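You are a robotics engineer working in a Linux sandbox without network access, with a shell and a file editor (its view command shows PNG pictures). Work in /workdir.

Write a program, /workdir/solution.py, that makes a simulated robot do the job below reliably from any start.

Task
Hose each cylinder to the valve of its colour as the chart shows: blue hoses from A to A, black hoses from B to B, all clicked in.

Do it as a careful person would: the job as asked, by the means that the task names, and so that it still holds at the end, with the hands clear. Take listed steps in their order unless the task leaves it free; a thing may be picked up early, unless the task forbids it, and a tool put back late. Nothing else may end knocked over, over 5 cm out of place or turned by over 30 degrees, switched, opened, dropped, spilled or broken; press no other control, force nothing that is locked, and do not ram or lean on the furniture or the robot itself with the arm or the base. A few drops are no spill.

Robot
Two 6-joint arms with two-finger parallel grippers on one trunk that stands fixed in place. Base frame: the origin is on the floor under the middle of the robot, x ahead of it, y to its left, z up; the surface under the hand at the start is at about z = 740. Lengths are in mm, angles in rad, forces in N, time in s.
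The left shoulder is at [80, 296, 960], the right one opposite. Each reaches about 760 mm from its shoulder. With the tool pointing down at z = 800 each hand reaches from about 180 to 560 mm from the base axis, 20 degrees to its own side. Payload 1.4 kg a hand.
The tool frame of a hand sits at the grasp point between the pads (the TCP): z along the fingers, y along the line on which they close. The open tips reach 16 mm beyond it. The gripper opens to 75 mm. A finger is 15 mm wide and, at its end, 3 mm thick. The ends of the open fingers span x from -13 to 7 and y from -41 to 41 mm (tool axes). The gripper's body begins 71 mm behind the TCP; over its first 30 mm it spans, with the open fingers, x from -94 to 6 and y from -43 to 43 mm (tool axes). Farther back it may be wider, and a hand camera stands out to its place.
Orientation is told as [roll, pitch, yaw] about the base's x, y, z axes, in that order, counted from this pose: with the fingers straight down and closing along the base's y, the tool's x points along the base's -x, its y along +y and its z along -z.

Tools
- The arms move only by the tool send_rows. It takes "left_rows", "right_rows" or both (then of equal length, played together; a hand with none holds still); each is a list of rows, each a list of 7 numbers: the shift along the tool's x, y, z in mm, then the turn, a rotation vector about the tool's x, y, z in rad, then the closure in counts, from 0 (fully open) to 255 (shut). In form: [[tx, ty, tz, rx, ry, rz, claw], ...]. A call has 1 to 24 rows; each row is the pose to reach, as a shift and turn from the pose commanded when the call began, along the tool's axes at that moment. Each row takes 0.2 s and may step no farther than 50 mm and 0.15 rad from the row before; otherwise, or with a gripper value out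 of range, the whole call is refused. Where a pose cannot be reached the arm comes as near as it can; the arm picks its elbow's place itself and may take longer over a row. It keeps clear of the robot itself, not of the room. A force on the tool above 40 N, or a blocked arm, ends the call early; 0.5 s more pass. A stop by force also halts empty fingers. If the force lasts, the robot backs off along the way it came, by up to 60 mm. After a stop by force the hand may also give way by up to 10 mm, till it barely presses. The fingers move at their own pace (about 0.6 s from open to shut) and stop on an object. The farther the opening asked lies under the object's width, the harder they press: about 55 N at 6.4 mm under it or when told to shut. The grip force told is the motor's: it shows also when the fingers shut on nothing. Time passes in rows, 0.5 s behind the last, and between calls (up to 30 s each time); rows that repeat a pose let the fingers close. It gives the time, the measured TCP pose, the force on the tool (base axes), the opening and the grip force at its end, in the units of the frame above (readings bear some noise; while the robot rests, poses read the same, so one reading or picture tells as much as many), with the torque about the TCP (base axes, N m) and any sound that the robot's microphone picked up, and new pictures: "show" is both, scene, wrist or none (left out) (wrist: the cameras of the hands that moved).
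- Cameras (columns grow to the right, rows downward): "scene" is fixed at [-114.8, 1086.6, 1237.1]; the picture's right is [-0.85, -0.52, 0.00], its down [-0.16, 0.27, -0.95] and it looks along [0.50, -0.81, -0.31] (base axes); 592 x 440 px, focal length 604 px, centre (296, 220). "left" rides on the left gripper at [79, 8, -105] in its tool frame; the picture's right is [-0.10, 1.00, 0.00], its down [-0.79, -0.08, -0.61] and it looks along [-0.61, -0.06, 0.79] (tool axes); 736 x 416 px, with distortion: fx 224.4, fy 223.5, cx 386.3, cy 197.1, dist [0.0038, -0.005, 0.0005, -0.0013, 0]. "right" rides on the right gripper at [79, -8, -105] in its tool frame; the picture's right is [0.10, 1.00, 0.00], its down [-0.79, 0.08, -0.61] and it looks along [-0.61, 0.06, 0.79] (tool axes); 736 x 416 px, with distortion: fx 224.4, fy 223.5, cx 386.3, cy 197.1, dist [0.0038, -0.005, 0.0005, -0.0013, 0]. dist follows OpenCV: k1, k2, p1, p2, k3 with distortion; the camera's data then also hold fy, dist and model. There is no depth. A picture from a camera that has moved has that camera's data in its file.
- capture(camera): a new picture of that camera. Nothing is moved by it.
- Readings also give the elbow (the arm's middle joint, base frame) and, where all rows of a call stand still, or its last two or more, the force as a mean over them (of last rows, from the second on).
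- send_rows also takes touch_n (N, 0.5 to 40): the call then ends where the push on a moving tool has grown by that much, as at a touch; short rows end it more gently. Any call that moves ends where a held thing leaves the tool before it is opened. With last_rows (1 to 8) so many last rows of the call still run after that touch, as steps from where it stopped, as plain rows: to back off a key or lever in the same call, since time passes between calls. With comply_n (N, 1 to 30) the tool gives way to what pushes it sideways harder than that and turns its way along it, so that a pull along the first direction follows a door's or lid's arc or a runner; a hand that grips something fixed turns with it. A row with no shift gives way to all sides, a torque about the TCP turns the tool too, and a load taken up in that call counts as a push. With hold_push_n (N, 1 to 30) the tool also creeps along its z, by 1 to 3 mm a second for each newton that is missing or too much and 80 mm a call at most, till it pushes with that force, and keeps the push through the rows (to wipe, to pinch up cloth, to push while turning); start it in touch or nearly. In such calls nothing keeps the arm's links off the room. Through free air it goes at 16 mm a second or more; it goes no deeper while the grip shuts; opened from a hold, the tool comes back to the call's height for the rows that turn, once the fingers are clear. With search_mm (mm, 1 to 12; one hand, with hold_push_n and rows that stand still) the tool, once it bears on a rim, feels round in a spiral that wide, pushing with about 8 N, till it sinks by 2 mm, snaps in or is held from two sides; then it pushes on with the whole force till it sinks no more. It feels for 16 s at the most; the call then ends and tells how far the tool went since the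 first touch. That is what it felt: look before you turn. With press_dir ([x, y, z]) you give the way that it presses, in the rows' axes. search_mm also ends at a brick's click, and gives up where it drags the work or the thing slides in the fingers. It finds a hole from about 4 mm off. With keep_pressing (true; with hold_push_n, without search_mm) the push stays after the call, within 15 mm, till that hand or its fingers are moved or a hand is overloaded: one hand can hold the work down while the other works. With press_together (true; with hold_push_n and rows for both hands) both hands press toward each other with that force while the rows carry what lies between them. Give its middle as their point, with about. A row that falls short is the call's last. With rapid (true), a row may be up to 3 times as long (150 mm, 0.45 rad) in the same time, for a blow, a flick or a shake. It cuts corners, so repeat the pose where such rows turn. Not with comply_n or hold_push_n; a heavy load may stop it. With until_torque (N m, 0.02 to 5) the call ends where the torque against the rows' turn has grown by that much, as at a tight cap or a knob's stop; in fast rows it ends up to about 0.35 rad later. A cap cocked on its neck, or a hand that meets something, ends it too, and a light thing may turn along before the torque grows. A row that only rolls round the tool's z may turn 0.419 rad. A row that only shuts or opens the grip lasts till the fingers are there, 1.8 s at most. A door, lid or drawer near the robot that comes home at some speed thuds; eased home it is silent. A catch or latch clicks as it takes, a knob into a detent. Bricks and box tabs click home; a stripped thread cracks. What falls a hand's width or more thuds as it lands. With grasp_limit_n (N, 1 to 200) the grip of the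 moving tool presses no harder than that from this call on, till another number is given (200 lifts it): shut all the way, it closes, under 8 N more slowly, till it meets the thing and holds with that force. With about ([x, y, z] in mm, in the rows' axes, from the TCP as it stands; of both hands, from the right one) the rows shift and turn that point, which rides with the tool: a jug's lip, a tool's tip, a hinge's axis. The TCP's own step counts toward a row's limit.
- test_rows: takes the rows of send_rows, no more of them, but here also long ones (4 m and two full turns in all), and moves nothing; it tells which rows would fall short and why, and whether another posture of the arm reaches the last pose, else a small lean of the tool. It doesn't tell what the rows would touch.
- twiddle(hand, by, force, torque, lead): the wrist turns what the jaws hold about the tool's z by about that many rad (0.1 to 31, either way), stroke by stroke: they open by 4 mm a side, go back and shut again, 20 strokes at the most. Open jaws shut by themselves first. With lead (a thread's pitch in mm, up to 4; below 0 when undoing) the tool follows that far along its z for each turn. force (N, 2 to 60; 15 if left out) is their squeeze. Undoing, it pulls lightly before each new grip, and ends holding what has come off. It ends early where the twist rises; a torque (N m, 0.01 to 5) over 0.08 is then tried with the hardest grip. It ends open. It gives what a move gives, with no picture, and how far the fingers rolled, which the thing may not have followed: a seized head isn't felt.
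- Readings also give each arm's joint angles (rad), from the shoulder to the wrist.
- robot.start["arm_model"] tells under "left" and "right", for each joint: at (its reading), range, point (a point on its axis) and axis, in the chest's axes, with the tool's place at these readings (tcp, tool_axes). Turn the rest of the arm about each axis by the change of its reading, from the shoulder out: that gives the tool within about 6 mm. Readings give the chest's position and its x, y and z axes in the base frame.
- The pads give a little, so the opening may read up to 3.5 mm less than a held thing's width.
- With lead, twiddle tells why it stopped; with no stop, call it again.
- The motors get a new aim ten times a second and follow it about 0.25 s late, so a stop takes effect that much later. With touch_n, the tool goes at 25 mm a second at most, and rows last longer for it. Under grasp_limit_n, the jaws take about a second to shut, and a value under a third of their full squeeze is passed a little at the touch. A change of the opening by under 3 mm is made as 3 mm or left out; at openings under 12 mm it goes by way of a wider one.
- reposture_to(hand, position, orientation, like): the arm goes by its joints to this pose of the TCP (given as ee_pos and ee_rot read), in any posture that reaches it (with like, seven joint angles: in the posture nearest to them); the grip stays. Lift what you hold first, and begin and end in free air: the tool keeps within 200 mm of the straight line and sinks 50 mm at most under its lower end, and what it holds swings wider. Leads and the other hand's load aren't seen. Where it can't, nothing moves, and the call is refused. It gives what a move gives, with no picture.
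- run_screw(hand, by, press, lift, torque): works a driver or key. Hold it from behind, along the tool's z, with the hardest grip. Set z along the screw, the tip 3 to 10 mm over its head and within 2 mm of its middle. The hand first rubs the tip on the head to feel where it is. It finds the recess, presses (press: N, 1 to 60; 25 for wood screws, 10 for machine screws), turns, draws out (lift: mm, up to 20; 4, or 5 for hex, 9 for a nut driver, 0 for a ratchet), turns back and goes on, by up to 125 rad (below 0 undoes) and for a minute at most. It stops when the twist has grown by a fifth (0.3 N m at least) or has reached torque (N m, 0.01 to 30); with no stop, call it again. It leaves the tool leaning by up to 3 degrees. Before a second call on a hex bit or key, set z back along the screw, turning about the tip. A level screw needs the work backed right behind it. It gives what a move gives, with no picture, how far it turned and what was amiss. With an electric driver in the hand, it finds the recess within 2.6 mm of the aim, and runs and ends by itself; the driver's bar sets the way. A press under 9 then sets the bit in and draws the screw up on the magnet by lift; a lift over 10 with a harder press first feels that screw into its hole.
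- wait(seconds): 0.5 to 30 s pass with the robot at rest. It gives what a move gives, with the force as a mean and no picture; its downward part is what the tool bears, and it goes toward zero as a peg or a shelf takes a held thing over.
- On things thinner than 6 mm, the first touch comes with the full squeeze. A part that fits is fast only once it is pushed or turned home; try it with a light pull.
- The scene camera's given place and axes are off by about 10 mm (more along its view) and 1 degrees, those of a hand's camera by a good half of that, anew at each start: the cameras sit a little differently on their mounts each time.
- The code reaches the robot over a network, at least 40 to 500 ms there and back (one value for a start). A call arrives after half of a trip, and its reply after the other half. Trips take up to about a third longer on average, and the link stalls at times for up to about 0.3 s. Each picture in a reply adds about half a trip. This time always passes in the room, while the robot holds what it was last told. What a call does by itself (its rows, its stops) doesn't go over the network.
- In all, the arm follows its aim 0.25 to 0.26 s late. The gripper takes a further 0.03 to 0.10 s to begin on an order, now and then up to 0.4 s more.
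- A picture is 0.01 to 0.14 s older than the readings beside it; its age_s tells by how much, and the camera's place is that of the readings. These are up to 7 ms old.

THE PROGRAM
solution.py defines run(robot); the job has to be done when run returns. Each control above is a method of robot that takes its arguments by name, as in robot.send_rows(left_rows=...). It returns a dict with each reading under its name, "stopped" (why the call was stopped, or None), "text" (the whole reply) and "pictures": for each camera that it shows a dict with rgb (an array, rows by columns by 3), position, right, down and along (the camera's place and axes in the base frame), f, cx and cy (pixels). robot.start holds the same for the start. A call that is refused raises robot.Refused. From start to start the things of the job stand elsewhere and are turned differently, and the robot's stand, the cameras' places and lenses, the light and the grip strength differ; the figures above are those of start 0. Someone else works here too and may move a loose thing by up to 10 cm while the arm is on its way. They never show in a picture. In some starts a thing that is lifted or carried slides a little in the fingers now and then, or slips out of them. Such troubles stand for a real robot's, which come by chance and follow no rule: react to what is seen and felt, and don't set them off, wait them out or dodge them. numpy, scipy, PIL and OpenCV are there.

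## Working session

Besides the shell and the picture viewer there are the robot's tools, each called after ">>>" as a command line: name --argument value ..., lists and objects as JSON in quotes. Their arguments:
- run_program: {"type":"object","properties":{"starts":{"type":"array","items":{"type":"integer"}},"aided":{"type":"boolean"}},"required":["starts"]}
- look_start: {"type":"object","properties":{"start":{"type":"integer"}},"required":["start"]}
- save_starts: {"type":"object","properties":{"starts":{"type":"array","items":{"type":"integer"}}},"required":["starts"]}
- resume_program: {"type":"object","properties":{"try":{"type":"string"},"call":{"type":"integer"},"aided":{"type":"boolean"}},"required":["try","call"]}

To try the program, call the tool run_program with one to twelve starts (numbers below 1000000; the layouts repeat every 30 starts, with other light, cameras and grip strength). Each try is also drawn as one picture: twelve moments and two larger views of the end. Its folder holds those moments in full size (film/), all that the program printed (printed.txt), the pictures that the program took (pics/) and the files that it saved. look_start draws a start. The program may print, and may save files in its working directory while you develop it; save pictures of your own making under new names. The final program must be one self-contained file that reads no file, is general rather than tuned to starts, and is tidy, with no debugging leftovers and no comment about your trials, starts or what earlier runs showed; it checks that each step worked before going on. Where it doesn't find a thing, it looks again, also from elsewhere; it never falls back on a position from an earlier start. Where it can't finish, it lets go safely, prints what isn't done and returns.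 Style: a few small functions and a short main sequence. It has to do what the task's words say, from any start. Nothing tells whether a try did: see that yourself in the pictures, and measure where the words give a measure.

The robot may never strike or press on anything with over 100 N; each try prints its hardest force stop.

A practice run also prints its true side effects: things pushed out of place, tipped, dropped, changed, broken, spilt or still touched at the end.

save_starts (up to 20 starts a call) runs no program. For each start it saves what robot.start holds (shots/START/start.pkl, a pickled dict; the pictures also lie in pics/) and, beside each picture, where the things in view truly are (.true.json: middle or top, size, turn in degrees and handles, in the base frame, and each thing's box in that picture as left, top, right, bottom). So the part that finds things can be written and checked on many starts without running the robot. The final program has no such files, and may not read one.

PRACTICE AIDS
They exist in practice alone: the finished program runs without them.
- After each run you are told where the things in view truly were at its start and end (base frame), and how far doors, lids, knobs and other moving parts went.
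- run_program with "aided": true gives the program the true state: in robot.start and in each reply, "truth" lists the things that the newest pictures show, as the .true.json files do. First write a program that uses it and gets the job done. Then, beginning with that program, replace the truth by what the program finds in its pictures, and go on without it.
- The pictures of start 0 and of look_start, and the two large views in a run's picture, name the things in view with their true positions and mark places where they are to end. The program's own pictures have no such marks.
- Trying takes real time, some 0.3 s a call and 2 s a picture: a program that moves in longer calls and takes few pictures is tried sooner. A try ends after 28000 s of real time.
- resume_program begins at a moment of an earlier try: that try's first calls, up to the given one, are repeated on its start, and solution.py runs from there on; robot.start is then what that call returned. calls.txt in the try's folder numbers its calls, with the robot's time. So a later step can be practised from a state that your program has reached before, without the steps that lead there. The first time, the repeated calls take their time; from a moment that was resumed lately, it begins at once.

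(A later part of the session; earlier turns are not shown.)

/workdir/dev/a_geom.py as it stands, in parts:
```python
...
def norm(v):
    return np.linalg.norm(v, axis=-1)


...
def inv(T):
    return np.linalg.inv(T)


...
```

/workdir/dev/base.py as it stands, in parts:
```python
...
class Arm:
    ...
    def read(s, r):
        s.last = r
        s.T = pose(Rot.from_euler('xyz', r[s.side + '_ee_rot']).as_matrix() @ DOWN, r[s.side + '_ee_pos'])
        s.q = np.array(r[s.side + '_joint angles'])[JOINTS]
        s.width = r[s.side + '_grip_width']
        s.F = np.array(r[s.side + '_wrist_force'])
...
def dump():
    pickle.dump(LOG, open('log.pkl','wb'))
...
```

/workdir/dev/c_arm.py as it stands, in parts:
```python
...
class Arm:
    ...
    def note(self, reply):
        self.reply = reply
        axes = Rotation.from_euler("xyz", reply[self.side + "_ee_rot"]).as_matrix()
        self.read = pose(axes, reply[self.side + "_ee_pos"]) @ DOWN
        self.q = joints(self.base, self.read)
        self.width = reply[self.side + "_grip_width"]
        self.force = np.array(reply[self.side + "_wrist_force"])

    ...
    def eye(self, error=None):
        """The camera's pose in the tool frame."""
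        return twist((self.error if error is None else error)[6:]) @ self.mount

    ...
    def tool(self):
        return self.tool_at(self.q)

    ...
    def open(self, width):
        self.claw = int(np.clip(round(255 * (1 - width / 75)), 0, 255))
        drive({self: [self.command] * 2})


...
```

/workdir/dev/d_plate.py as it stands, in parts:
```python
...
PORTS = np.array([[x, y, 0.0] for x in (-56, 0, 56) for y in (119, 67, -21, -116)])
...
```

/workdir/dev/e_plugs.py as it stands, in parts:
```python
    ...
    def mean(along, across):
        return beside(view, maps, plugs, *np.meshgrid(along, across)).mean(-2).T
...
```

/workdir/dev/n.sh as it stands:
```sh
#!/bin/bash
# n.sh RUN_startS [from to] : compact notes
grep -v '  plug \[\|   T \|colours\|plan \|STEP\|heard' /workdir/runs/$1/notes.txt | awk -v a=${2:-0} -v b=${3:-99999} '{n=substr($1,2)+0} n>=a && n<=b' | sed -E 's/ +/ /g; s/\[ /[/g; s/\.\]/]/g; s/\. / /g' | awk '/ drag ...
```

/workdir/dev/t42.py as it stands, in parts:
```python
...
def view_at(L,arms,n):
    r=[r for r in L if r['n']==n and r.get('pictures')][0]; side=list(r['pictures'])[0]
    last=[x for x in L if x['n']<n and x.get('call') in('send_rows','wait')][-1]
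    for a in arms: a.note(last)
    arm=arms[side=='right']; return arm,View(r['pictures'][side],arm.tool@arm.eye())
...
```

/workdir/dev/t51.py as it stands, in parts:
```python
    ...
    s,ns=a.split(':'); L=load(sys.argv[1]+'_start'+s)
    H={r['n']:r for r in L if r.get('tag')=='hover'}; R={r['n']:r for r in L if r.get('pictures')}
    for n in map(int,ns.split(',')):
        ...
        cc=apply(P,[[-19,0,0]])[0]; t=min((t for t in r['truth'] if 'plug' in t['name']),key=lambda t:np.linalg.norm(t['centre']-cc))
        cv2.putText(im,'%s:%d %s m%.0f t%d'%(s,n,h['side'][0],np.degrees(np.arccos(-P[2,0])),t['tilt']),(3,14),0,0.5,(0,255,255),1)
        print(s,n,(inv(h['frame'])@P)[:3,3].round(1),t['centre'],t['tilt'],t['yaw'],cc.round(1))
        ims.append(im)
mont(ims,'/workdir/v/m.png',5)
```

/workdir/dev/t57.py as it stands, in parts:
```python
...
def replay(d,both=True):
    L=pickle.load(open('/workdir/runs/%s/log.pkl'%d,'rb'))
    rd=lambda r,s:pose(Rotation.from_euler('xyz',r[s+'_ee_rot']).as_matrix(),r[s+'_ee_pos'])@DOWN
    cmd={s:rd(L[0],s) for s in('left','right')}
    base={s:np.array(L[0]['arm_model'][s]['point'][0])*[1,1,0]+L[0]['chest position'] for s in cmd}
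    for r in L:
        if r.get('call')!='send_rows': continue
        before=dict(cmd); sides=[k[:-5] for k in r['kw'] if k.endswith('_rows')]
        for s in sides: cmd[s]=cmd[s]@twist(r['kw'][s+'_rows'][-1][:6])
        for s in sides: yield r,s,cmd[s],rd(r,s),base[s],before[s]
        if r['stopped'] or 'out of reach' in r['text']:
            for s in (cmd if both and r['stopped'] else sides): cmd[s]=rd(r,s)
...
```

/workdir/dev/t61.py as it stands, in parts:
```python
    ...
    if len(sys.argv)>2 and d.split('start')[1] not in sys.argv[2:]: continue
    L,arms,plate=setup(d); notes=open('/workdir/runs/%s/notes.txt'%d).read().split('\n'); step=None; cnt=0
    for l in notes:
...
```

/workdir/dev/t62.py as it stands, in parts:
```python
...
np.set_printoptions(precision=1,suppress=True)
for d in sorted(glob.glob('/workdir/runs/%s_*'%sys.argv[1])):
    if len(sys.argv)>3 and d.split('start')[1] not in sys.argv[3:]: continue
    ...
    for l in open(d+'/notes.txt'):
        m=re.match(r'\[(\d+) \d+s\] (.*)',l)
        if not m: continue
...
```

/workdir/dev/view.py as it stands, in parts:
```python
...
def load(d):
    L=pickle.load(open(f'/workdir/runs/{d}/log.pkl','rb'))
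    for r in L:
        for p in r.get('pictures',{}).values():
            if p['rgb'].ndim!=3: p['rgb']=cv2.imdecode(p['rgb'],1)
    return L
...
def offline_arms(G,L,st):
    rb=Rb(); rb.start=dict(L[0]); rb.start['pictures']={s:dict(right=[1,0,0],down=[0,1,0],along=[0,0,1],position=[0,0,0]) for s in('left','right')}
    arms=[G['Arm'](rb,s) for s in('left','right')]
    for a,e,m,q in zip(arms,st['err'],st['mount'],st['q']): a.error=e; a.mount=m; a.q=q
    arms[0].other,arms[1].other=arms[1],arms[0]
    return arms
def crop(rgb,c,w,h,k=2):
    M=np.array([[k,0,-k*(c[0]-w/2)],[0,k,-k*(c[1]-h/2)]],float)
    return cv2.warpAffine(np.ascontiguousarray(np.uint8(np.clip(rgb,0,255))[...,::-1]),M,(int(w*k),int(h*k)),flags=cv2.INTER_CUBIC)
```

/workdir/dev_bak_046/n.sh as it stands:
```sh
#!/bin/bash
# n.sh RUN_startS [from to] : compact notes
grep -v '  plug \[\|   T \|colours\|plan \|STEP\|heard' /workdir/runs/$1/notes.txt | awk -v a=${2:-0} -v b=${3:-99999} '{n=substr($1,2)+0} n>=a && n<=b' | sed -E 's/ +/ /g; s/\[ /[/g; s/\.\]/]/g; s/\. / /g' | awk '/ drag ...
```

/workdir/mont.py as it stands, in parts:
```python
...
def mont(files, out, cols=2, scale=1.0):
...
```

```bash
cd /workdir/dev; for s in "95 404 500" "95 531 640" "74 409 470" "105 573 650" "102 699 770" "81 594 660"; do set -- $s; echo == $1; W=150 ./n.sh 049_start$1 $2 $3 | grep 'take\|drag left\|pulse\|>>' | head -9; done; grep -h '] plan' /workdir/runs/049_start{95,74,105,102,81}/notes.txt
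```

```text
== 95
[404 684s] take left [368.6 -5.9 741.3] axis [-0.174 0.182 -0.968] miss [-0.08 0.36 1.24 0 -0.01 0 ] 13.6
[429 711s] drag left 59 6 [9.9 -2.7 0.2] ..6.. 4.5:[2.5 -0.1 0.3] 5.0:[2.4 -0.1 0.3] upright 3.0
[448 730s] pulse left 1.4 [4.3 -0.9 -2 ] [5.4 -1.6 -2.2] False
[450 734s] pulse left -2.0 [4.7 -1.2 -2.1] [5 -1.3 -2 ] False
[452 739s] pulse left 4.9 [6.4 -1.5 -1.6] [6.4 -1.3 -1.4] False
[454 743s] pulse left -5.4 [4.7 -1.1 -2.6] [3.9 -0.9 -2.2] False
[468 760s] drag left 59 6 [3.2 -3.9 0.4] ..1.. 3.5:[3.1 -3 0.3] 4.0:[3 -2.9 0.3] upright 2.5
[469 762s] pulse left 1.4 [4.1 -5 -2.6] [5.7 -5.5 -2.4] False
[471 766s] pulse left -2.0 [4.9 -5.4 -2.9] [5 -5.2 -3 ] False
== 95
[553 885s] take left [365.8 0.9 740.9] axis [-0.229 0.186 -0.956] miss [0.21 0.88 -0.23 -0 -0 0.01] 13.6
[584 917s] drag left 59 6 [9.9 -2 0.8] ..9.. 5.0:[-6.8 0.6 -0.1] 5.0:[-6.6 0.5 -0.5] upright 7.3
[603 936s] pulse left 1.4 [-4.6 1 -6 ] [-4.1 1 -10.9] True
[605 940s] pulse right 1.4 [5.5 1.9 -3.5] [5.7 2.3 -5.3] False
[607 944s] pulse right -2.0 [6.1 2.2 -5.1] [5.6 2.2 -9.3] True
== 74
[409 642s] take left [217 -9.4 741.5] axis [0.153 0.182 -0.971] miss [-0.72 1.92 0.65 -0 -0 0.01] 12.0
[440 671s] drag left 59 3 [10.5 -4.8 0 ] ..9.. 4.5:[-7.1 0.8 -0.2] 5.0:[-11.6 -2.2 -0 ] upright 3.6
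[455 686s] pulse left 1.4 [-9.7 -1.3 -1.7] [-7.6 -2.2 -1.7] False
[457 690s] pulse left -2.0 [-9 -1.3 -1.9] [-9.1 -1.2 -1.9] False
[459 694s] pulse left -5.4 [-8.6 -1.5 -2.6] [-7.5 -1.9 -2.1] False
[461 698s] pulse left -8.9 [-9.2 -1.1 -2.4] [-8 -1.6 -2.3] False
== 105
[573 881s] take left [318.1 -8.8 741.5] axis [0.172 0.183 -0.968] miss [-1.07 0.39 0.15 -0 -0 -0 ] 13.3
[600 913s] drag left 59 3 [7.9 -1.9 -0 ] ..7.. 5.5:[-1.7 -0.4 -0.5] 6.0:[-1.8 -0.4 -0.4] upright 4.2
[639 954s] pulse left 1.4 [-1 -2.2 -3.2] [-1.2 -2.1 -5.8] False
[641 959s] pulse left -2.0 [-0.7 -2.6 -6 ] [-0.6 -3.7 -6.2] False
[643 964s] pulse left -5.4 [-0.1 -4.1 -6.6] [-0.5 -4.3 -6.9] False
[645 968s] >> stopped in row 8 (left hand): the arm was blocked; the commanded pose is now the measured one
[645 968s] pulse left -8.9 [-0.3 -4.6 -6.6] [6.8 -4.3 1.8] False
== 102
[699 1056s] take left [311.7 -9.3 741.5] axis [0.196 0.182 -0.964] miss [-1.2 1.44 1.29 -0 -0.01 0 ] 13.6
[722 1081s] drag left 59 3 [14.6 -6.4 -0.4] ..5.. 5.5:[14.6 -6.2 -0.4] 6.0:[14.8 -6.2 -0.4] upright 3.3
[751 1105s] pulse left 1.4 [18.1 -9.4 -3.3] [18.8 -10.1 -3.8] False
[753 1109s] pulse left -2.0 [18.8 -9.9 -4 ] [18.9 -9.9 -4.1] False
[755 1113s] pulse left -5.4 [18.9 -10.1 -4.3] [19.6 -10.1 -4.1] False
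[757 1118s] pulse left -8.9 [19.3 -10.3 -4.6] [19.4 -10.8 -4 ] False
== 81
[594 1048s] take left [336.4 1.8 740.7] axis [0.153 0.19 -0.97 ] miss [0.14 0.83 0.95 -0 0 0 ] 13.0
[609 1074s] drag left 59 2 [13.1 6.4 5.3] ..1.. 3.0:[4.7 3.9 1.4] 3.0:[4.4 3.6 1.3] upright 9.1
[644 1116s] pulse left 1.4 [6.2 5.6 -1.8] [7.8 4.6 -2.4] False
[646 1120s] pulse left -2.0 [8.6 5.5 -2.1] [9.9 5.7 -1.9] False
[648 1125s] pulse left 4.9 [11.2 4.8 -1.4] [11.6 4.8 -1.5] False
[650 1130s] pulse left -5.4 [13.9 7 -2.1] [15.6 7.5 -1.7] False
[43 78s] plan (9, 7) [[0, -90, 38], [0, 90, 38]] (8, 6) [[5, -50, 38], [51, 65, 38]] (5, 3) [[34, -90, 38], [0, 90, 38]] (0, 10) [[0, -90, 38], [69, 80, 38]] (1, 11) [[46, -40, 38], [0, 95, 38]] (4, 2) [[23, -55, 38], [60, 55, 38]]
[41 72s] plan (9, 7) [[0, -90, 38], [0, 90, 38]] (8, 6) [[7, -40, 38], [50, 55, 38]] (5, 3) [[28, -100, 38], [0, 90, 38]] (0, 10) [[0, -90, 38], [54, 80, 38]] (1, 11) [[48, -55, 38], [0, 95, 38]] (4, 2) [[41, -45, 38], [57, 55, 38]]
[44 81s] plan (9, 7) [[0, -90, 38], [0, 90, 38]] (8, 6) [[4, -50, 38], [52, 65, 38]] (5, 3) [[34, -100, 38], [0, 90, 38]] (0, 10) [[0, -90, 38], [49, 80, 38]] (1, 11) [[48, -40, 38], [0, 90, 38]] (4, 2) [[22, -55, 38], [60, 55, 38]]
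[44 76s] plan (0, 10) [[0, -85, 38], [49, 20, 42]] (9, 7) [[5, -65, 38], [0, 90, 38]] (8, 6) [[6, -45, 38], [60, 65, 38]] (1, 11) [[40, -5, 38], [0, 75, 38]] (5, 3) [[114, -90, 38], [0, 90, 38]] (4, 2) [[28, -55, 38], [61, 55, 38]]
[42 91s] plan (8, 6) [[0, -75, 38], [0, 90, 38]] (5, 3) [[34, -80, 38], [0, 90, 38]] (0, 10) [[0, -85, 38], [37, 65, 42]] (1, 11) [[43, -40, 38], [0, 90, 38]] (9, 7) [[122, -70, 38], [0, 95, 38]] (4, 2) [[26, -55, 38], [59, 55, 38]]
```

```bash
cd /workdir/dev; cat t51.py; python3 t62.py 049 all 95 96 74 | sed -E 's/ +/ /g' | grep -v ' 0.0 e' | head -20; cat > t63.py <<'E'
# zoom on the held plug in the first seat picture after call n (RUN start:n:side ...)
from view import *
ims=[]; C={}
for a in sys.argv[2:]:
    s,n,side=a.split(':'); d=sys.argv[1]+'_start'+s
    if d not in C: C[d]=load(d)
    L=C[d]
    r=[r for r in L if r['n']>=int(n) and r.get('call')=='capture' and list(r['pictures'])[0][0]==side][0]
    p=list(r['pictures'].values())[0]; im=crop(p['rgb'],(386,170),120,150,3)
    cv2.putText(im,'%s:%d %s'%(s,r['n'],side),(5,15),0,0.5,(0,255,255),1); ims.append(im)
mont(ims,'/workdir/v/m.png',4)
E
python3 t63.py 049 95:405:l 95:554:l 95:200:l 96:180:r 96:368:r 74:410:l 81:595:l 102:700:l 105:574:l 109:79:l 109:183:r 92:292:l
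```

```text
# zoomed seat looks with the model plug drawn: RUN start:n,n
from view import *
exec(open('a_geom.py').read())
ims=[]
for a in sys.argv[2:]:
    s,ns=a.split(':'); L=load(sys.argv[1]+'_start'+s)
    H={r['n']:r for r in L if r.get('tag')=='hover'}; R={r['n']:r for r in L if r.get('pictures')}
    for n in map(int,ns.split(',')):
        n=max(k for k in H if k<=n); h=H[n]; r=R[n]; v=View(r['pictures'][h['side']],h['T']); P=h['plug']
        c=v.project(apply(P,[[-14,0,0]]))[0]; k=4; im=crop(v.rgb,c,80,100,k)
        f=lambda X:tuple(np.round((v.project(np.array([X]))[0]-c+[40,50])*k).astype(int).tolist())
        for u in (0,-10,-30,-38): cv2.circle(im,f(apply(P,[[u,0,0]])[0]),2,(0,0,255),-1)
        cv2.circle(im,f(h['frame'][:3,3]),2,(0,255,0),-1)
        cc=apply(P,[[-19,0,0]])[0]; t=min((t for t in r['truth'] if 'plug' in t['name']),key=lambda t:np.linalg.norm(t['centre']-cc))
        cv2.putText(im,'%s:%d %s m%.0f t%d'%(s,n,h['side'][0],np.degrees(np.arccos(-P[2,0])),t['tilt']),(3,14),0,0.5,(0,255,255),1)
        print(s,n,(inv(h['frame'])@P)[:3,3].round(1),t['centre'],t['tilt'],t['yaw'],cc.round(1))
        ims.append(im)
mont(ims,'/workdir/v/m.png',5)
74 71 (9,7) D0 l 13.5 e [-8 4 1] tilt 14 est 16 lift 3.8 seat 10.4 -1.3 0.7 L*r* 
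74 183 (8,6) D0 r 13.4 e [-6 4 2] tilt 14 est 15 lift 0.9 seat 8.4 -1.1 -0. R*l* 
74 409 (5,3) D1 l 12.0 e [-6 1 2] tilt 13 est 14 lift 4.0 seat 10.5 -4.8 0. LLLLLLLLLLLL 
74 812 (5,3) D10 l 13.4 e [-7 -3 4] tilt 42 est 24 lift -2.5 seat 8.4 -5. -4.1 LLLLLLLLLLLL 
74 932 (5,3) D10 l 13.3 e [-6 -3 4] tilt 41 est 24 lift -2.3 seat 8.8 -5.4 -4.4 LLLLLLLLLLLL 
74 1095 (5,3) D10 l 13.5 e [-7 -2 3] tilt 39 est 24 lift -1.6 seat 8.9 -2.9 -3.3 
95 163 (9,7) D1 l 13.3 e [-79 25 -34] tilt 1 est 14 lift 3.1 seat 10. -2.8 -0.1 L*r* 
95 268 (8,6) D0 r 13.3 e [-15 -2 2] tilt 13 est 14 lift 1.0 seat 11.2 0.5 0.8 R*l* 
95 404 (5,3) D1 l 13.6 e [-13 1 2] tilt 13 est 15 lift 2.5 seat 9.9 -2.7 0.2 LLLLLLLLLLLL 
95 553 (5,3) D1 l 13.6 e [-14 4 1] tilt 15 est 17 lift 0.9 seat 9.9 -2. 0.8 L*rr* 
95 680 (0,10) D0 r 13.3 e [-16 -2 1] tilt 13 est 15 lift 0.3 seat 14.6 -9.5 12.9 RRRRR*l* 
95 1020 (1,11) D7 l 11.9 e [-13 -1 3] tilt 34 est 15 lift 0.7 seat 9.8 0.3 -2.4 LLLLLLLLLLLL 
96 73 (9,7) D0 l 13.4 e [ 9 -8 3] tilt 16 est 15 lift 2.9 seat 10.6 -2.8 0.2 L*r* 
96 179 (8,6) D0 r 11.8 e [ 7 -4 2] tilt 13 est 15 lift 2.9 seat 4.4 3.1 -7.2 RRRRRRRRRRRR 
96 367 (8,6) D0 r 12.0 e [ 7 -5 2] tilt 15 est 17 lift 2.7 seat 3.1 -2. -6.3 RRRRRRRRRRRR 
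96 520 (8,6) D0 r 11.8 e [ 4 -7 1] tilt 18 est 18 lift 3.0 seat 2.8 0.1 1.4 RRRRRRRRRRRR 
96 699 (8,6) D0 r 11.8 e [ 8 -3 2] tilt 28 est 21 lift 1.9 seat -0.8 -0.4 -3.7 RRRRRRRRRRRR 
96 829 (8,6) D0 r 11.8 e [14 -1 2] tilt 28 est 20 lift -0.9 seat 8. 2.6 -1.6 RRRRRRRRRRRR 
96 986 (8,6) D0 r 11.8 e [10 -1 5] tilt 31 est 21 lift -0.4 seat 6.3 3.2 -2. RRRRRRRRRRRR 
96 1144 (8,6) D0 r 11.8 e [10 0 4] tilt 32 est 22 lift -0.5 seat None 
```

View /workdir/v/m.png

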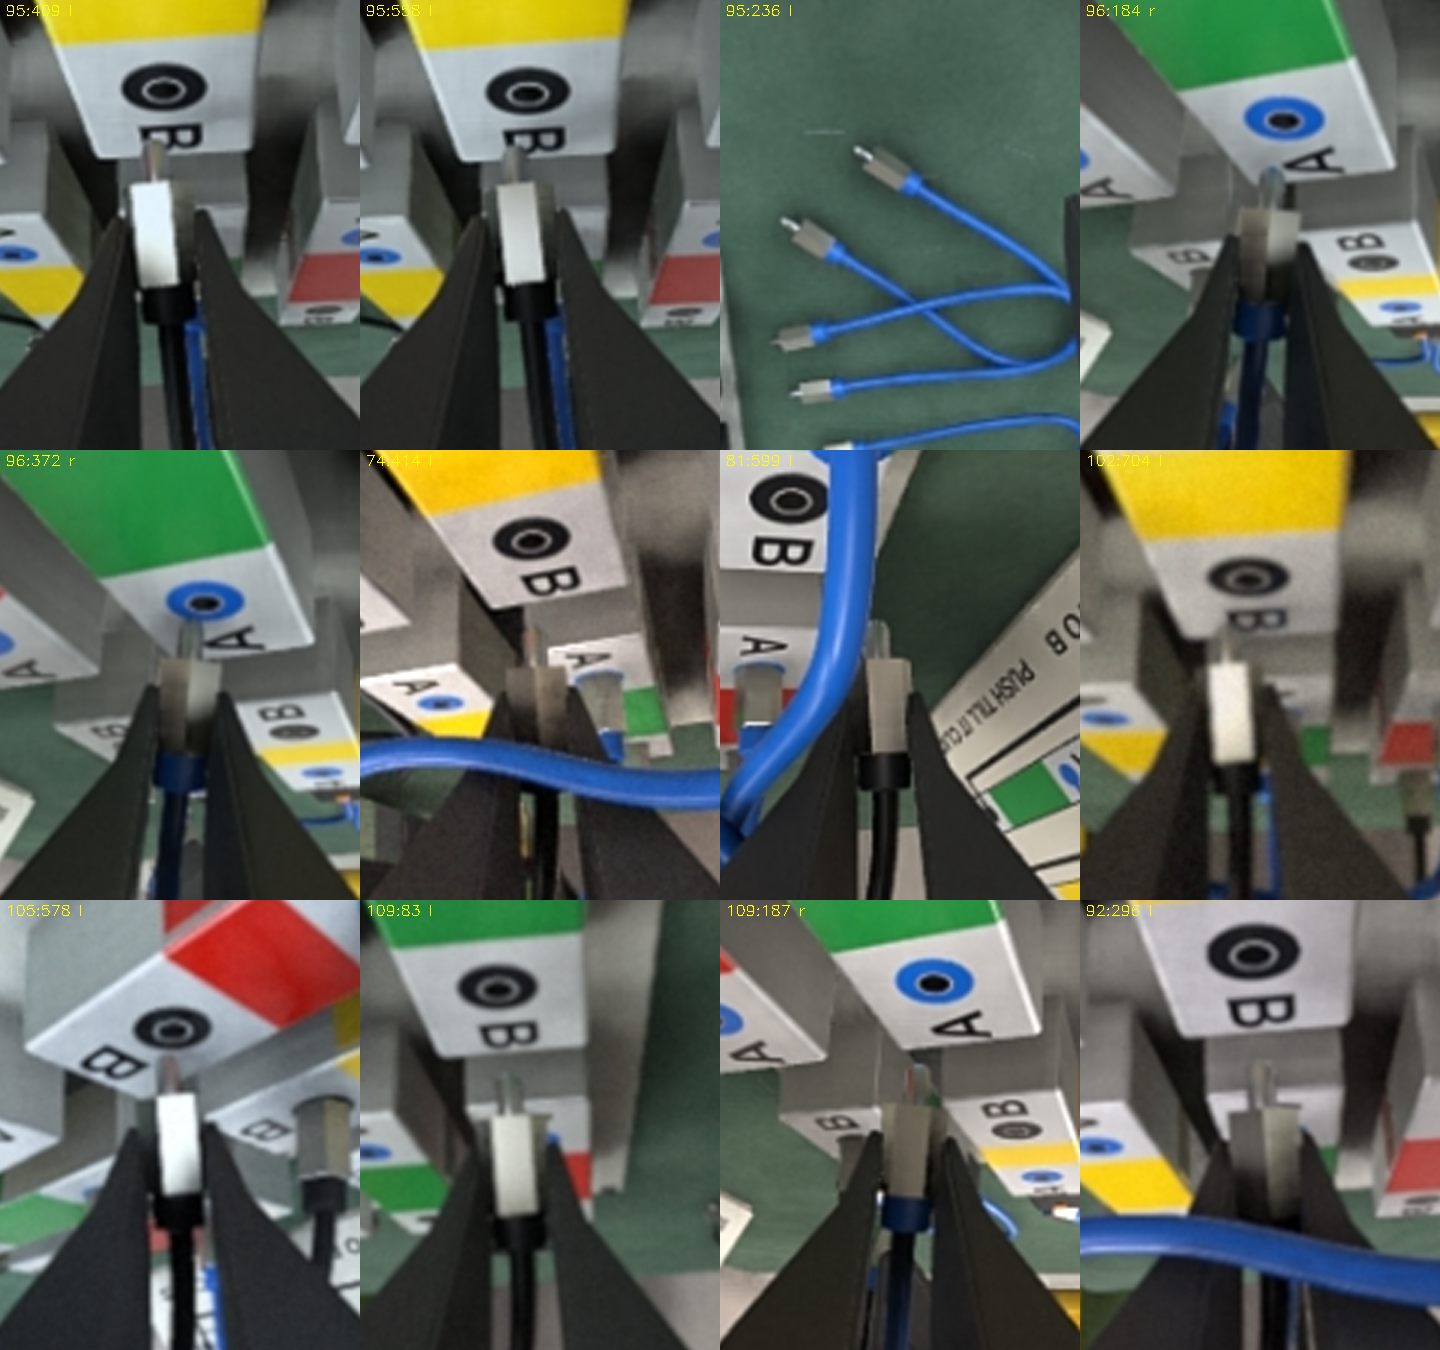

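```bash
cd /workdir/dev; python3 t51.py 049 96:184,187,196,203,371 95:409,420,428,583 74:414,425,439 105:578,599 102:704,721 81:599,608 92:558,580
```

```text
96 184 [ 2.3 -1.5 -2.8] [459.0, 21.0, 800.0] 22 -177.0 [463.6   5.9 792.6]
96 187 [ 4.4  3.1 -7.2] [456.0, 25.0, 795.0] 22 -177.0 [460.    9.9 787.8]
96 195 [ 2.9  0.8 -7.4] [457.0, 22.0, 796.0] 20 -176.0 [462.9   2.5 786.1]
96 203 [-0.6  0.1 -7.4] [456.0, 19.0, 795.0] 20 -177.0 [459.6  -1.4 785.3]
96 289 [-9.2 -0.5 -8.2] [453.0, 11.0, 795.0] 22 -177.0 [456.4  -9.5 784.2]
95 409 [ 7.8 -2.7  4.9] [498.0, 126.0, 800.0] 20 9.0 [484.6 126.8 800.7]
95 420 [ 5.2 -0.8  0.3] [499.0, 129.0, 796.0] 20 9.0 [487.6 134.9 794. ]
95 428 [ 2.4 -0.1  0.3] [500.0, 132.0, 796.0] 20 9.0 [487.7 138.6 794. ]
95 583 [-6.6  0.5 -0.5] [500.0, 138.0, 795.0] 15 1.0 [486.6 147.9 793. ]
74 414 [8.6 1.1 9.1] [395.0, 24.0, 809.0] 18 -160.0 [389.3  29.2 804.1]
74 425 [ 3.4 -0.7 -0.7] [394.0, 32.0, 796.0] 18 -160.0 [390.6  39.1 793.6]
74 439 [-11.6  -2.2  -0. ] [396.0, 46.0, 796.0] 18 -160.0 [389.1  54.3 792.7]
105 578 [ 4.1 -2.2  2.2] [499.0, 42.0, 788.0] 5 -159.0 [443.8  38.2 798.6]
105 599 [-1.8 -0.4 -0.4] [445.0, 94.0, 788.0] 3 180.0 [436.6  45.9 792.7]
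102 704 [14.4 -6.6  1.3] [444.0, 193.0, 787.0] 1 -100.0 [481.3 174.  796.9]
102 721 [14.8 -6.2 -0.4] [444.0, 192.0, 787.0] 1 -100.0 [483.3 179.5 792.7]
81 599 [13.8 12.1 18.9] [575.0, 174.0, 815.0] 15 2.0 [587.9 150.  815. ]
81 608 [4.4 3.6 1.3] [565.0, 178.0, 796.0] 16 -1.0 [576.5 158.3 795.3]
92 558 [16.2 -3.9 15.8] [357.0, 22.0, 812.0] 19 -132.0 [352.8  28.7 812.2]
92 580 [12.7  0.6 13.4] [454.0, -127.0, 811.0] 19 -176.0 [ 451.8 -115.9  809.4]
```

View /workdir/v/m.png

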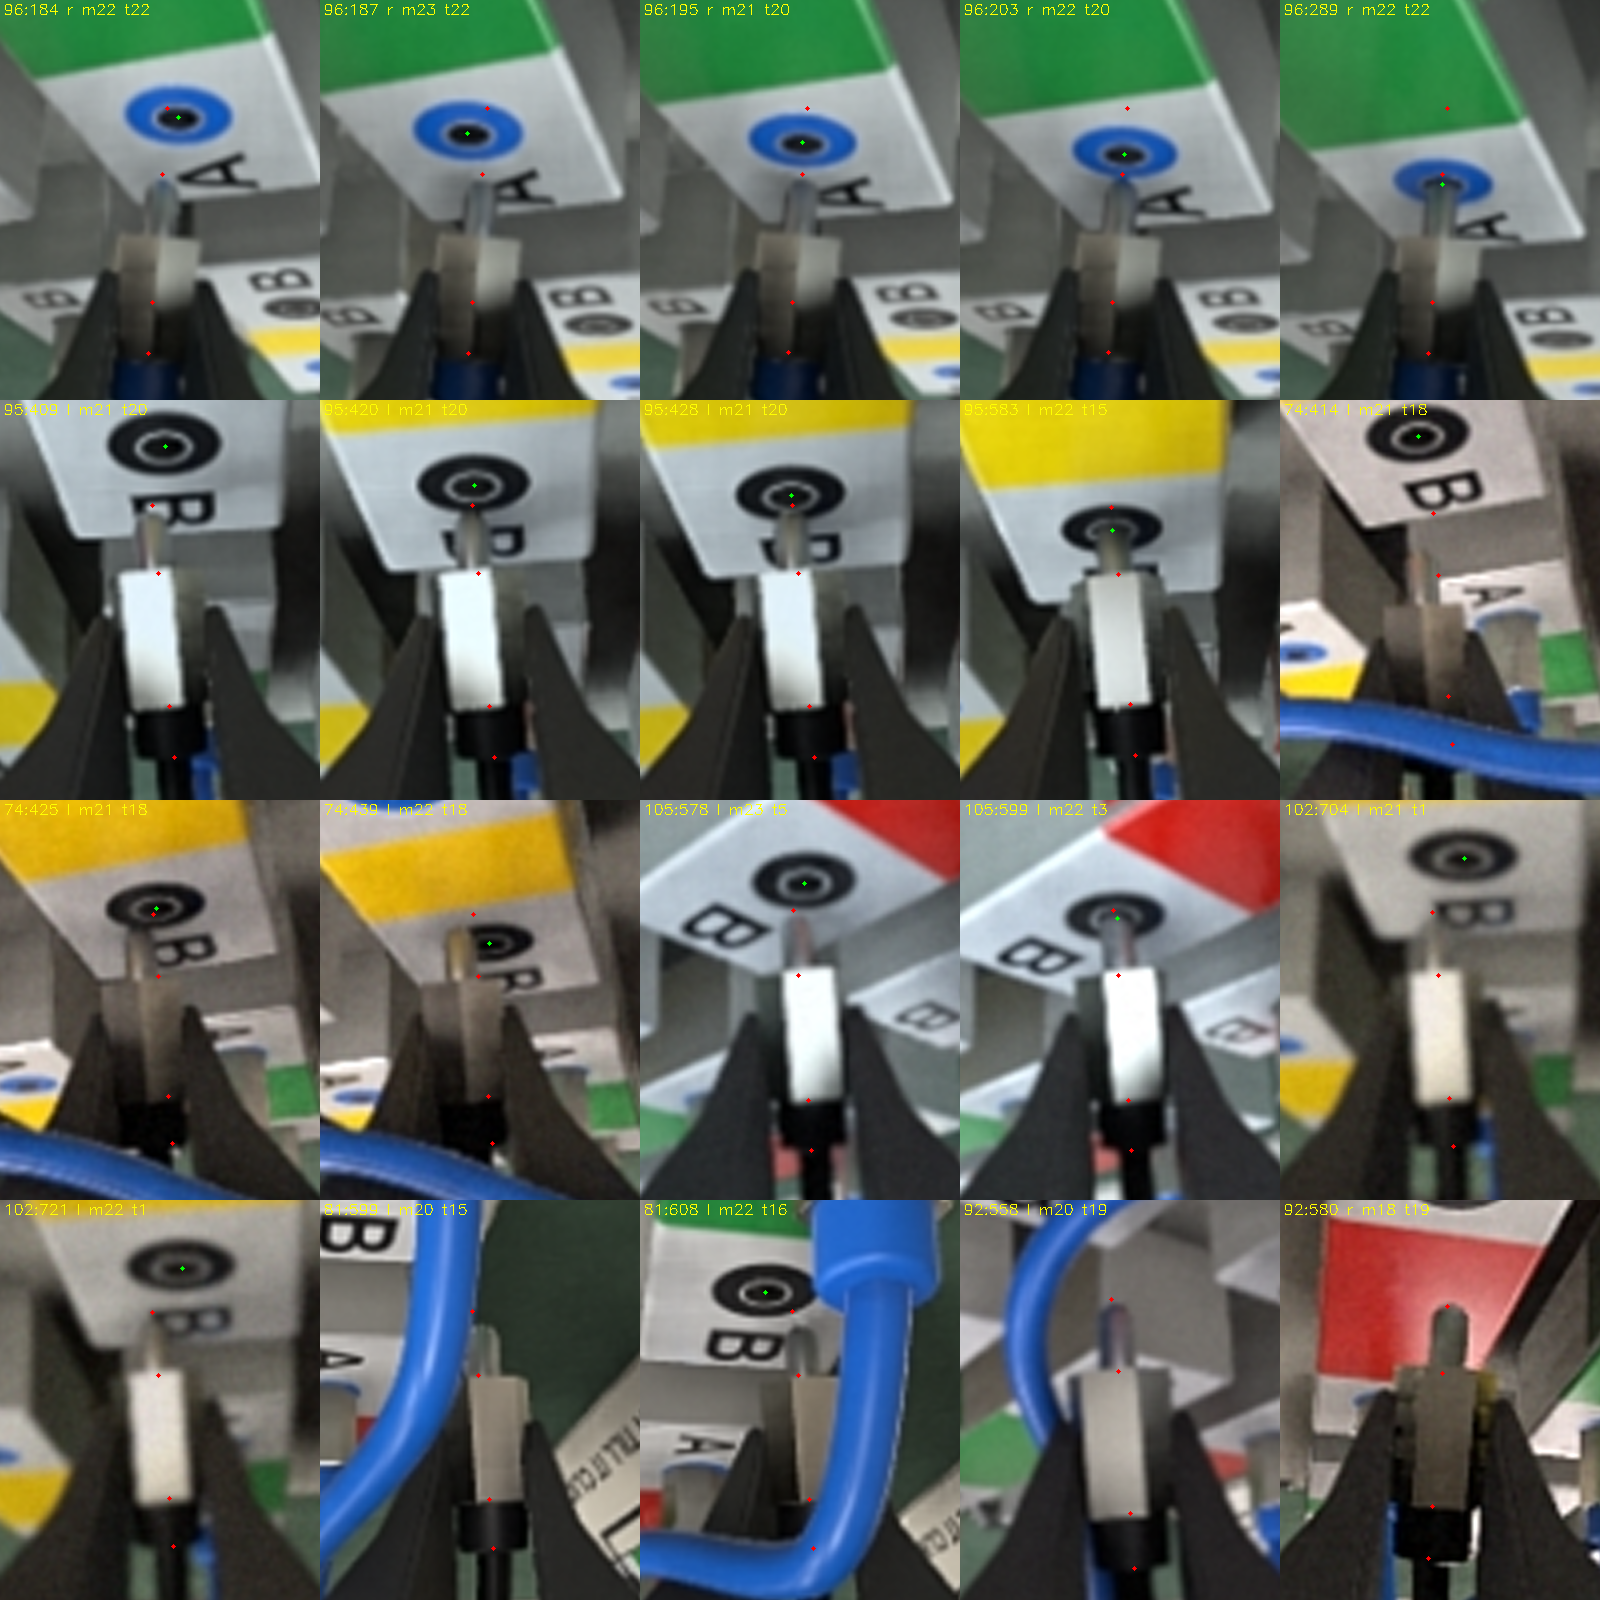

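```bash
cd /workdir/dev; cat > t64.py <<'E'
# model pitch/roll of the plug before and after each pulse
from t42 import *
import re
out=[]
for d in sorted(glob.glob('/workdir/runs/%s_*'%sys.argv[1])):
    d=d.split('/')[-1]; L=pickle.load(open('/workdir/runs/%s/log.pkl'%d,'rb'))
    st=[r for r in L if r.get('tag')=='cal'][0]['st']; arms=offline_arms(G,L,st); R={r['n']:r for r in L if r.get('call')=='send_rows'}
    H=[r for r in L if r.get('tag')=='hover']
    for l in open('/workdir/runs/%s/notes.txt'%d):
        m=re.match(r'\[(\d+) \d+s\] (.*)',l)
        if not m: continue
        n=int(m[1]); w=m[2].replace('[',' ').replace(']',' ').split()
        if w[0]=='STEP': hose=re.search(r'\(.*?\)',m[2]).group().replace(' ','')
        if w[0]=='drag': k=0; 
        if w[0]=='pulse':
            arm=arms[w[1]=='right']; h=[h for h in H if h['n']<n and h['side']==w[1]][-1]
            g=inv(h['T']@inv(arm.eye()))@h['plug']; arm.note(R[n]); P=inv(h['frame'])@arm.tool@g
            out.append((d.split('start')[1],n,hose,w[1][0],float(w[2]),np.degrees(np.arcsin(-P[0,0])),np.degrees(np.arcsin(-P[1,0])),*map(float,w[3:9]),w[-1]=='True'))
pickle.dump(out,open('/tmp/pulses.pkl','wb'))
ok=[o for o in out if o[-1]]; A=np.array([o[4:13] for o in ok])
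print(len(ok),'cmd pitch roll x y z x y z'); print(np.percentile(A,[0,5,25,50,75,95,100],axis=0).round(1))
for o in out:
    if not o[-1] and -9<o[12]<-4 and abs(o[10])<9: print(*o[:4],*('%.1f'%v for v in o[4:13]))
E
python3 t64.py 049 | head -60
cat > t65.py <<'E'
# true shapes of fitted hoses: thirds relative to the chord
import pickle,sys,glob,numpy as np
from collections import defaultdict
np.set_printoptions(precision=0,suppress=True,linewidth=200)
exec(open('a_geom.py').read()); PORTS = np.array([[x, y, 0.0] for x in (-56, 0, 56) for y in (119, 67, -21, -116)])
S=defaultdict(list)
for d in sorted(glob.glob('/workdir/runs/%s_*'%sys.argv[1])):
    L=pickle.load(open(d+'/log.pkl','rb')); place=[r for r in L if r.get('tag')=='cal'][0]['st']['place']
    c0=np.array([min((400,450,500),key=lambda v:abs(v-place[0])),min(range(-75,126,50),key=lambda v:abs(v-place[1])),778])
    seen=set(); hoses=[]; bend={}
    for r in L:
        if r.get('tag')=='over': b=r['st']['grip'][0]['bend']
        if r.get('tag')=='open' and r['st']['hoses']: bend.setdefault(r['st']['hoses'][-1],b)
        if r.get('tag')=='step': hoses=r['st']['hoses']
        for t in r.get('truth') or []:
            if 'air hose' in t['name']:
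                C=np.array(t['corners'])-c0
                if C[0,1]<C[3,1]: C=C[::-1]
                for h in hoses[-1:]:
                    if h not in seen and norm(C[0,:2]-PORTS[h[0],:2])<15 and norm(C[3,:2]-PORTS[h[1],:2])<15:
                        seen.add(h); S[h,bend[h]].append(np.r_[C[1]-PORTS[h[0]],C[2]-PORTS[h[1]],t['top_z']-778])
for k in sorted(S): print(k,len(S[k]),np.mean(S[k],0),'sd',np.std(S[k],0))
E
python3 t65.py 049
```

```text
103 cmd pitch roll x y z x y z
[[ -5.4  -5.3  -1.   -7.6  -4.4 -12.7  -7.7  -4.  -22.6]
 [ -2.   -1.5  -0.7  -4.6  -2.   -6.8  -5.3  -2.3 -12.4]
 [  1.4   1.6  -0.3  -1.4  -1.2  -5.5  -1.3  -1.2 -10.9]
 [  1.4   1.8   0.    1.   -0.3  -4.5   1.4  -0.2 -10. ]
 [  1.4   2.1   0.4   3.4   0.6  -3.8   3.5   0.9  -9.2]
 [  1.4   2.4   0.8   5.    3.8  -2.2   5.5   4.2  -7.6]
 [  1.4   2.7   1.2  13.    7.8  10.5  13.2   7.2   4.3]]
105 639 (1,11) l 1.4 2.1 -0.6 -1.0 -2.2 -3.2 -1.2 -2.1 -5.8
105 641 (1,11) l -2.0 -1.6 -0.4 -0.7 -2.6 -6.0 -0.6 -3.7 -6.2
105 643 (1,11) l -5.4 -4.7 -0.6 -0.1 -4.1 -6.6 -0.5 -4.3 -6.9
105 660 (1,11) l -5.4 -3.7 -0.2 -0.3 -13.3 -4.8 -0.6 -15.9 -4.7
105 664 (1,11) l -2.0 -0.4 -0.7 3.0 -17.2 -4.3 2.6 -18.3 -4.4
105 875 (1,11) l 1.4 3.0 -0.1 -0.6 -2.0 -5.0 -0.6 -1.3 -6.4
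113 116 (9,7) l 1.4 1.2 -0.6 -2.2 -3.8 -5.8 -2.1 -4.0 -8.0
71 125 (9,7) r 1.4 1.9 0.4 1.1 -1.0 -4.1 1.3 -0.8 -6.3
71 233 (8,6) l 1.4 1.6 -0.4 1.7 -0.4 -2.9 1.8 -0.6 -4.9
74 482 (5,3) l -8.9 -8.0 -0.8 -1.7 3.9 -5.0 -1.0 4.1 -5.8
74 484 (5,3) l -12.3 -11.4 -0.5 -0.9 4.3 -6.4 0.1 4.0 -6.2
74 486 (5,3) l -15.8 -13.4 -0.0 -0.7 4.6 -5.9 -0.7 4.6 -5.5
74 513 (5,3) l -22.6 -16.6 2.2 -2.5 8.2 -2.2 -1.7 6.3 -4.1
81 996 (9,7) l 1.4 1.6 -1.4 -8.1 0.6 -8.2 -7.8 0.6 -8.2
81 998 (9,7) l -2.0 -1.4 -1.5 -7.0 0.7 -7.9 -6.8 0.5 -8.1
92 625 (1,11) l 4.9 6.4 1.3 0.9 -3.8 -4.7 -2.5 -5.9 -8.9
92 709 (1,11) l 1.4 2.4 0.8 4.3 -1.9 -2.3 -0.1 -4.8 -6.6
92 711 (1,11) l -2.0 2.4 0.8 -0.2 -4.6 -6.6 -0.2 -4.6 -6.6
92 713 (1,11) l 4.9 2.4 0.8 -0.1 -4.6 -6.6 -0.1 -4.6 -6.6
95 605 (5,3) r 1.4 1.8 -0.1 5.5 1.9 -3.5 5.7 2.3 -5.3
95 712 (0,10) r 1.4 2.0 0.8 -2.5 -2.5 -5.5 -1.9 -3.9 -4.5
95 714 (0,10) r -2.0 -1.8 -0.3 -0.7 -3.4 -4.4 -1.0 -3.6 -4.7
95 716 (0,10) r -5.4 -5.2 -0.0 -1.1 -4.0 -5.5 -1.7 -4.9 -5.0
96 293 (8,6) r -8.9 -6.5 0.5 -2.7 -6.1 -7.9 -3.2 -5.0 -8.5
96 554 (8,6) r -2.0 -1.8 -1.2 5.7 0.7 -3.9 6.1 1.4 -4.4
96 556 (8,6) r -5.4 -5.3 -0.8 6.2 0.7 -4.5 6.7 2.4 -4.9
96 727 (8,6) r 1.4 1.4 -0.5 3.1 -0.4 -4.6 4.3 0.9 -4.5
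96 729 (8,6) r -2.0 -1.8 -0.3 4.7 1.1 -4.6 4.1 1.1 -4.8
96 731 (8,6) r -5.4 -5.2 0.1 3.9 0.5 -5.2 4.9 1.4 -5.4
96 748 (8,6) r -5.4 -5.1 -0.3 3.8 -1.5 -4.9 4.1 -0.6 -5.2
96 752 (8,6) r -2.0 -2.1 -0.9 4.4 0.1 -4.8 4.2 0.5 -4.8
96 769 (8,6) r -5.4 -5.0 -0.5 3.5 -1.3 -4.9 4.7 1.3 -5.3
96 871 (8,6) r -2.0 -2.1 0.2 7.3 -0.5 -3.8 7.6 0.4 -4.1
96 873 (8,6) r -5.4 -5.2 0.5 7.1 -0.8 -4.3 6.8 -1.4 -5.0
96 896 (8,6) r -5.4 -5.2 0.6 5.2 -2.7 -4.0 5.9 -3.3 -5.4
96 927 (8,6) r -5.4 -5.3 0.7 7.7 -1.5 -3.2 7.6 -1.5 -4.2
96 931 (8,6) r -2.0 -2.2 -0.2 8.2 -0.1 -3.4 8.4 0.8 -4.2
96 1016 (8,6) r 1.4 1.0 0.7 6.3 -1.4 -3.9 6.7 -1.1 -4.3
96 1020 (8,6) r 4.9 4.4 0.1 7.9 0.4 -3.9 7.8 1.0 -4.7
96 1022 (8,6) r 8.3 8.2 -0.1 7.7 0.7 -4.2 7.8 0.3 -4.2
96 1084 (8,6) r -2.0 -2.3 0.9 7.4 -2.0 -3.6 8.5 -0.1 -4.3
96 1088 (8,6) r 1.4 1.3 -0.2 8.7 0.4 -3.6 8.5 0.6 -4.1
99 569 (1,11) l -2.0 -0.3 -0.1 1.5 2.1 -1.6 -0.7 1.5 -5.8
((0, 10), np.float64(-1.0)) 10 [  1.   0.  26.  -0.   1.  26. 153.] sd [0. 0. 0. 0. 1. 0. 4.]
((1, 11), np.float64(-1.0)) 4 [  1.  -0.  26.   0.   3.  26. 144.] sd [0. 0. 0. 0. 1. 0. 1.]
((1, 11), np.float64(1.0)) 1 [  1.   0.  26.   0.   3.  26. 141.] sd [0. 0. 0. 0. 0. 0. 0.]
```

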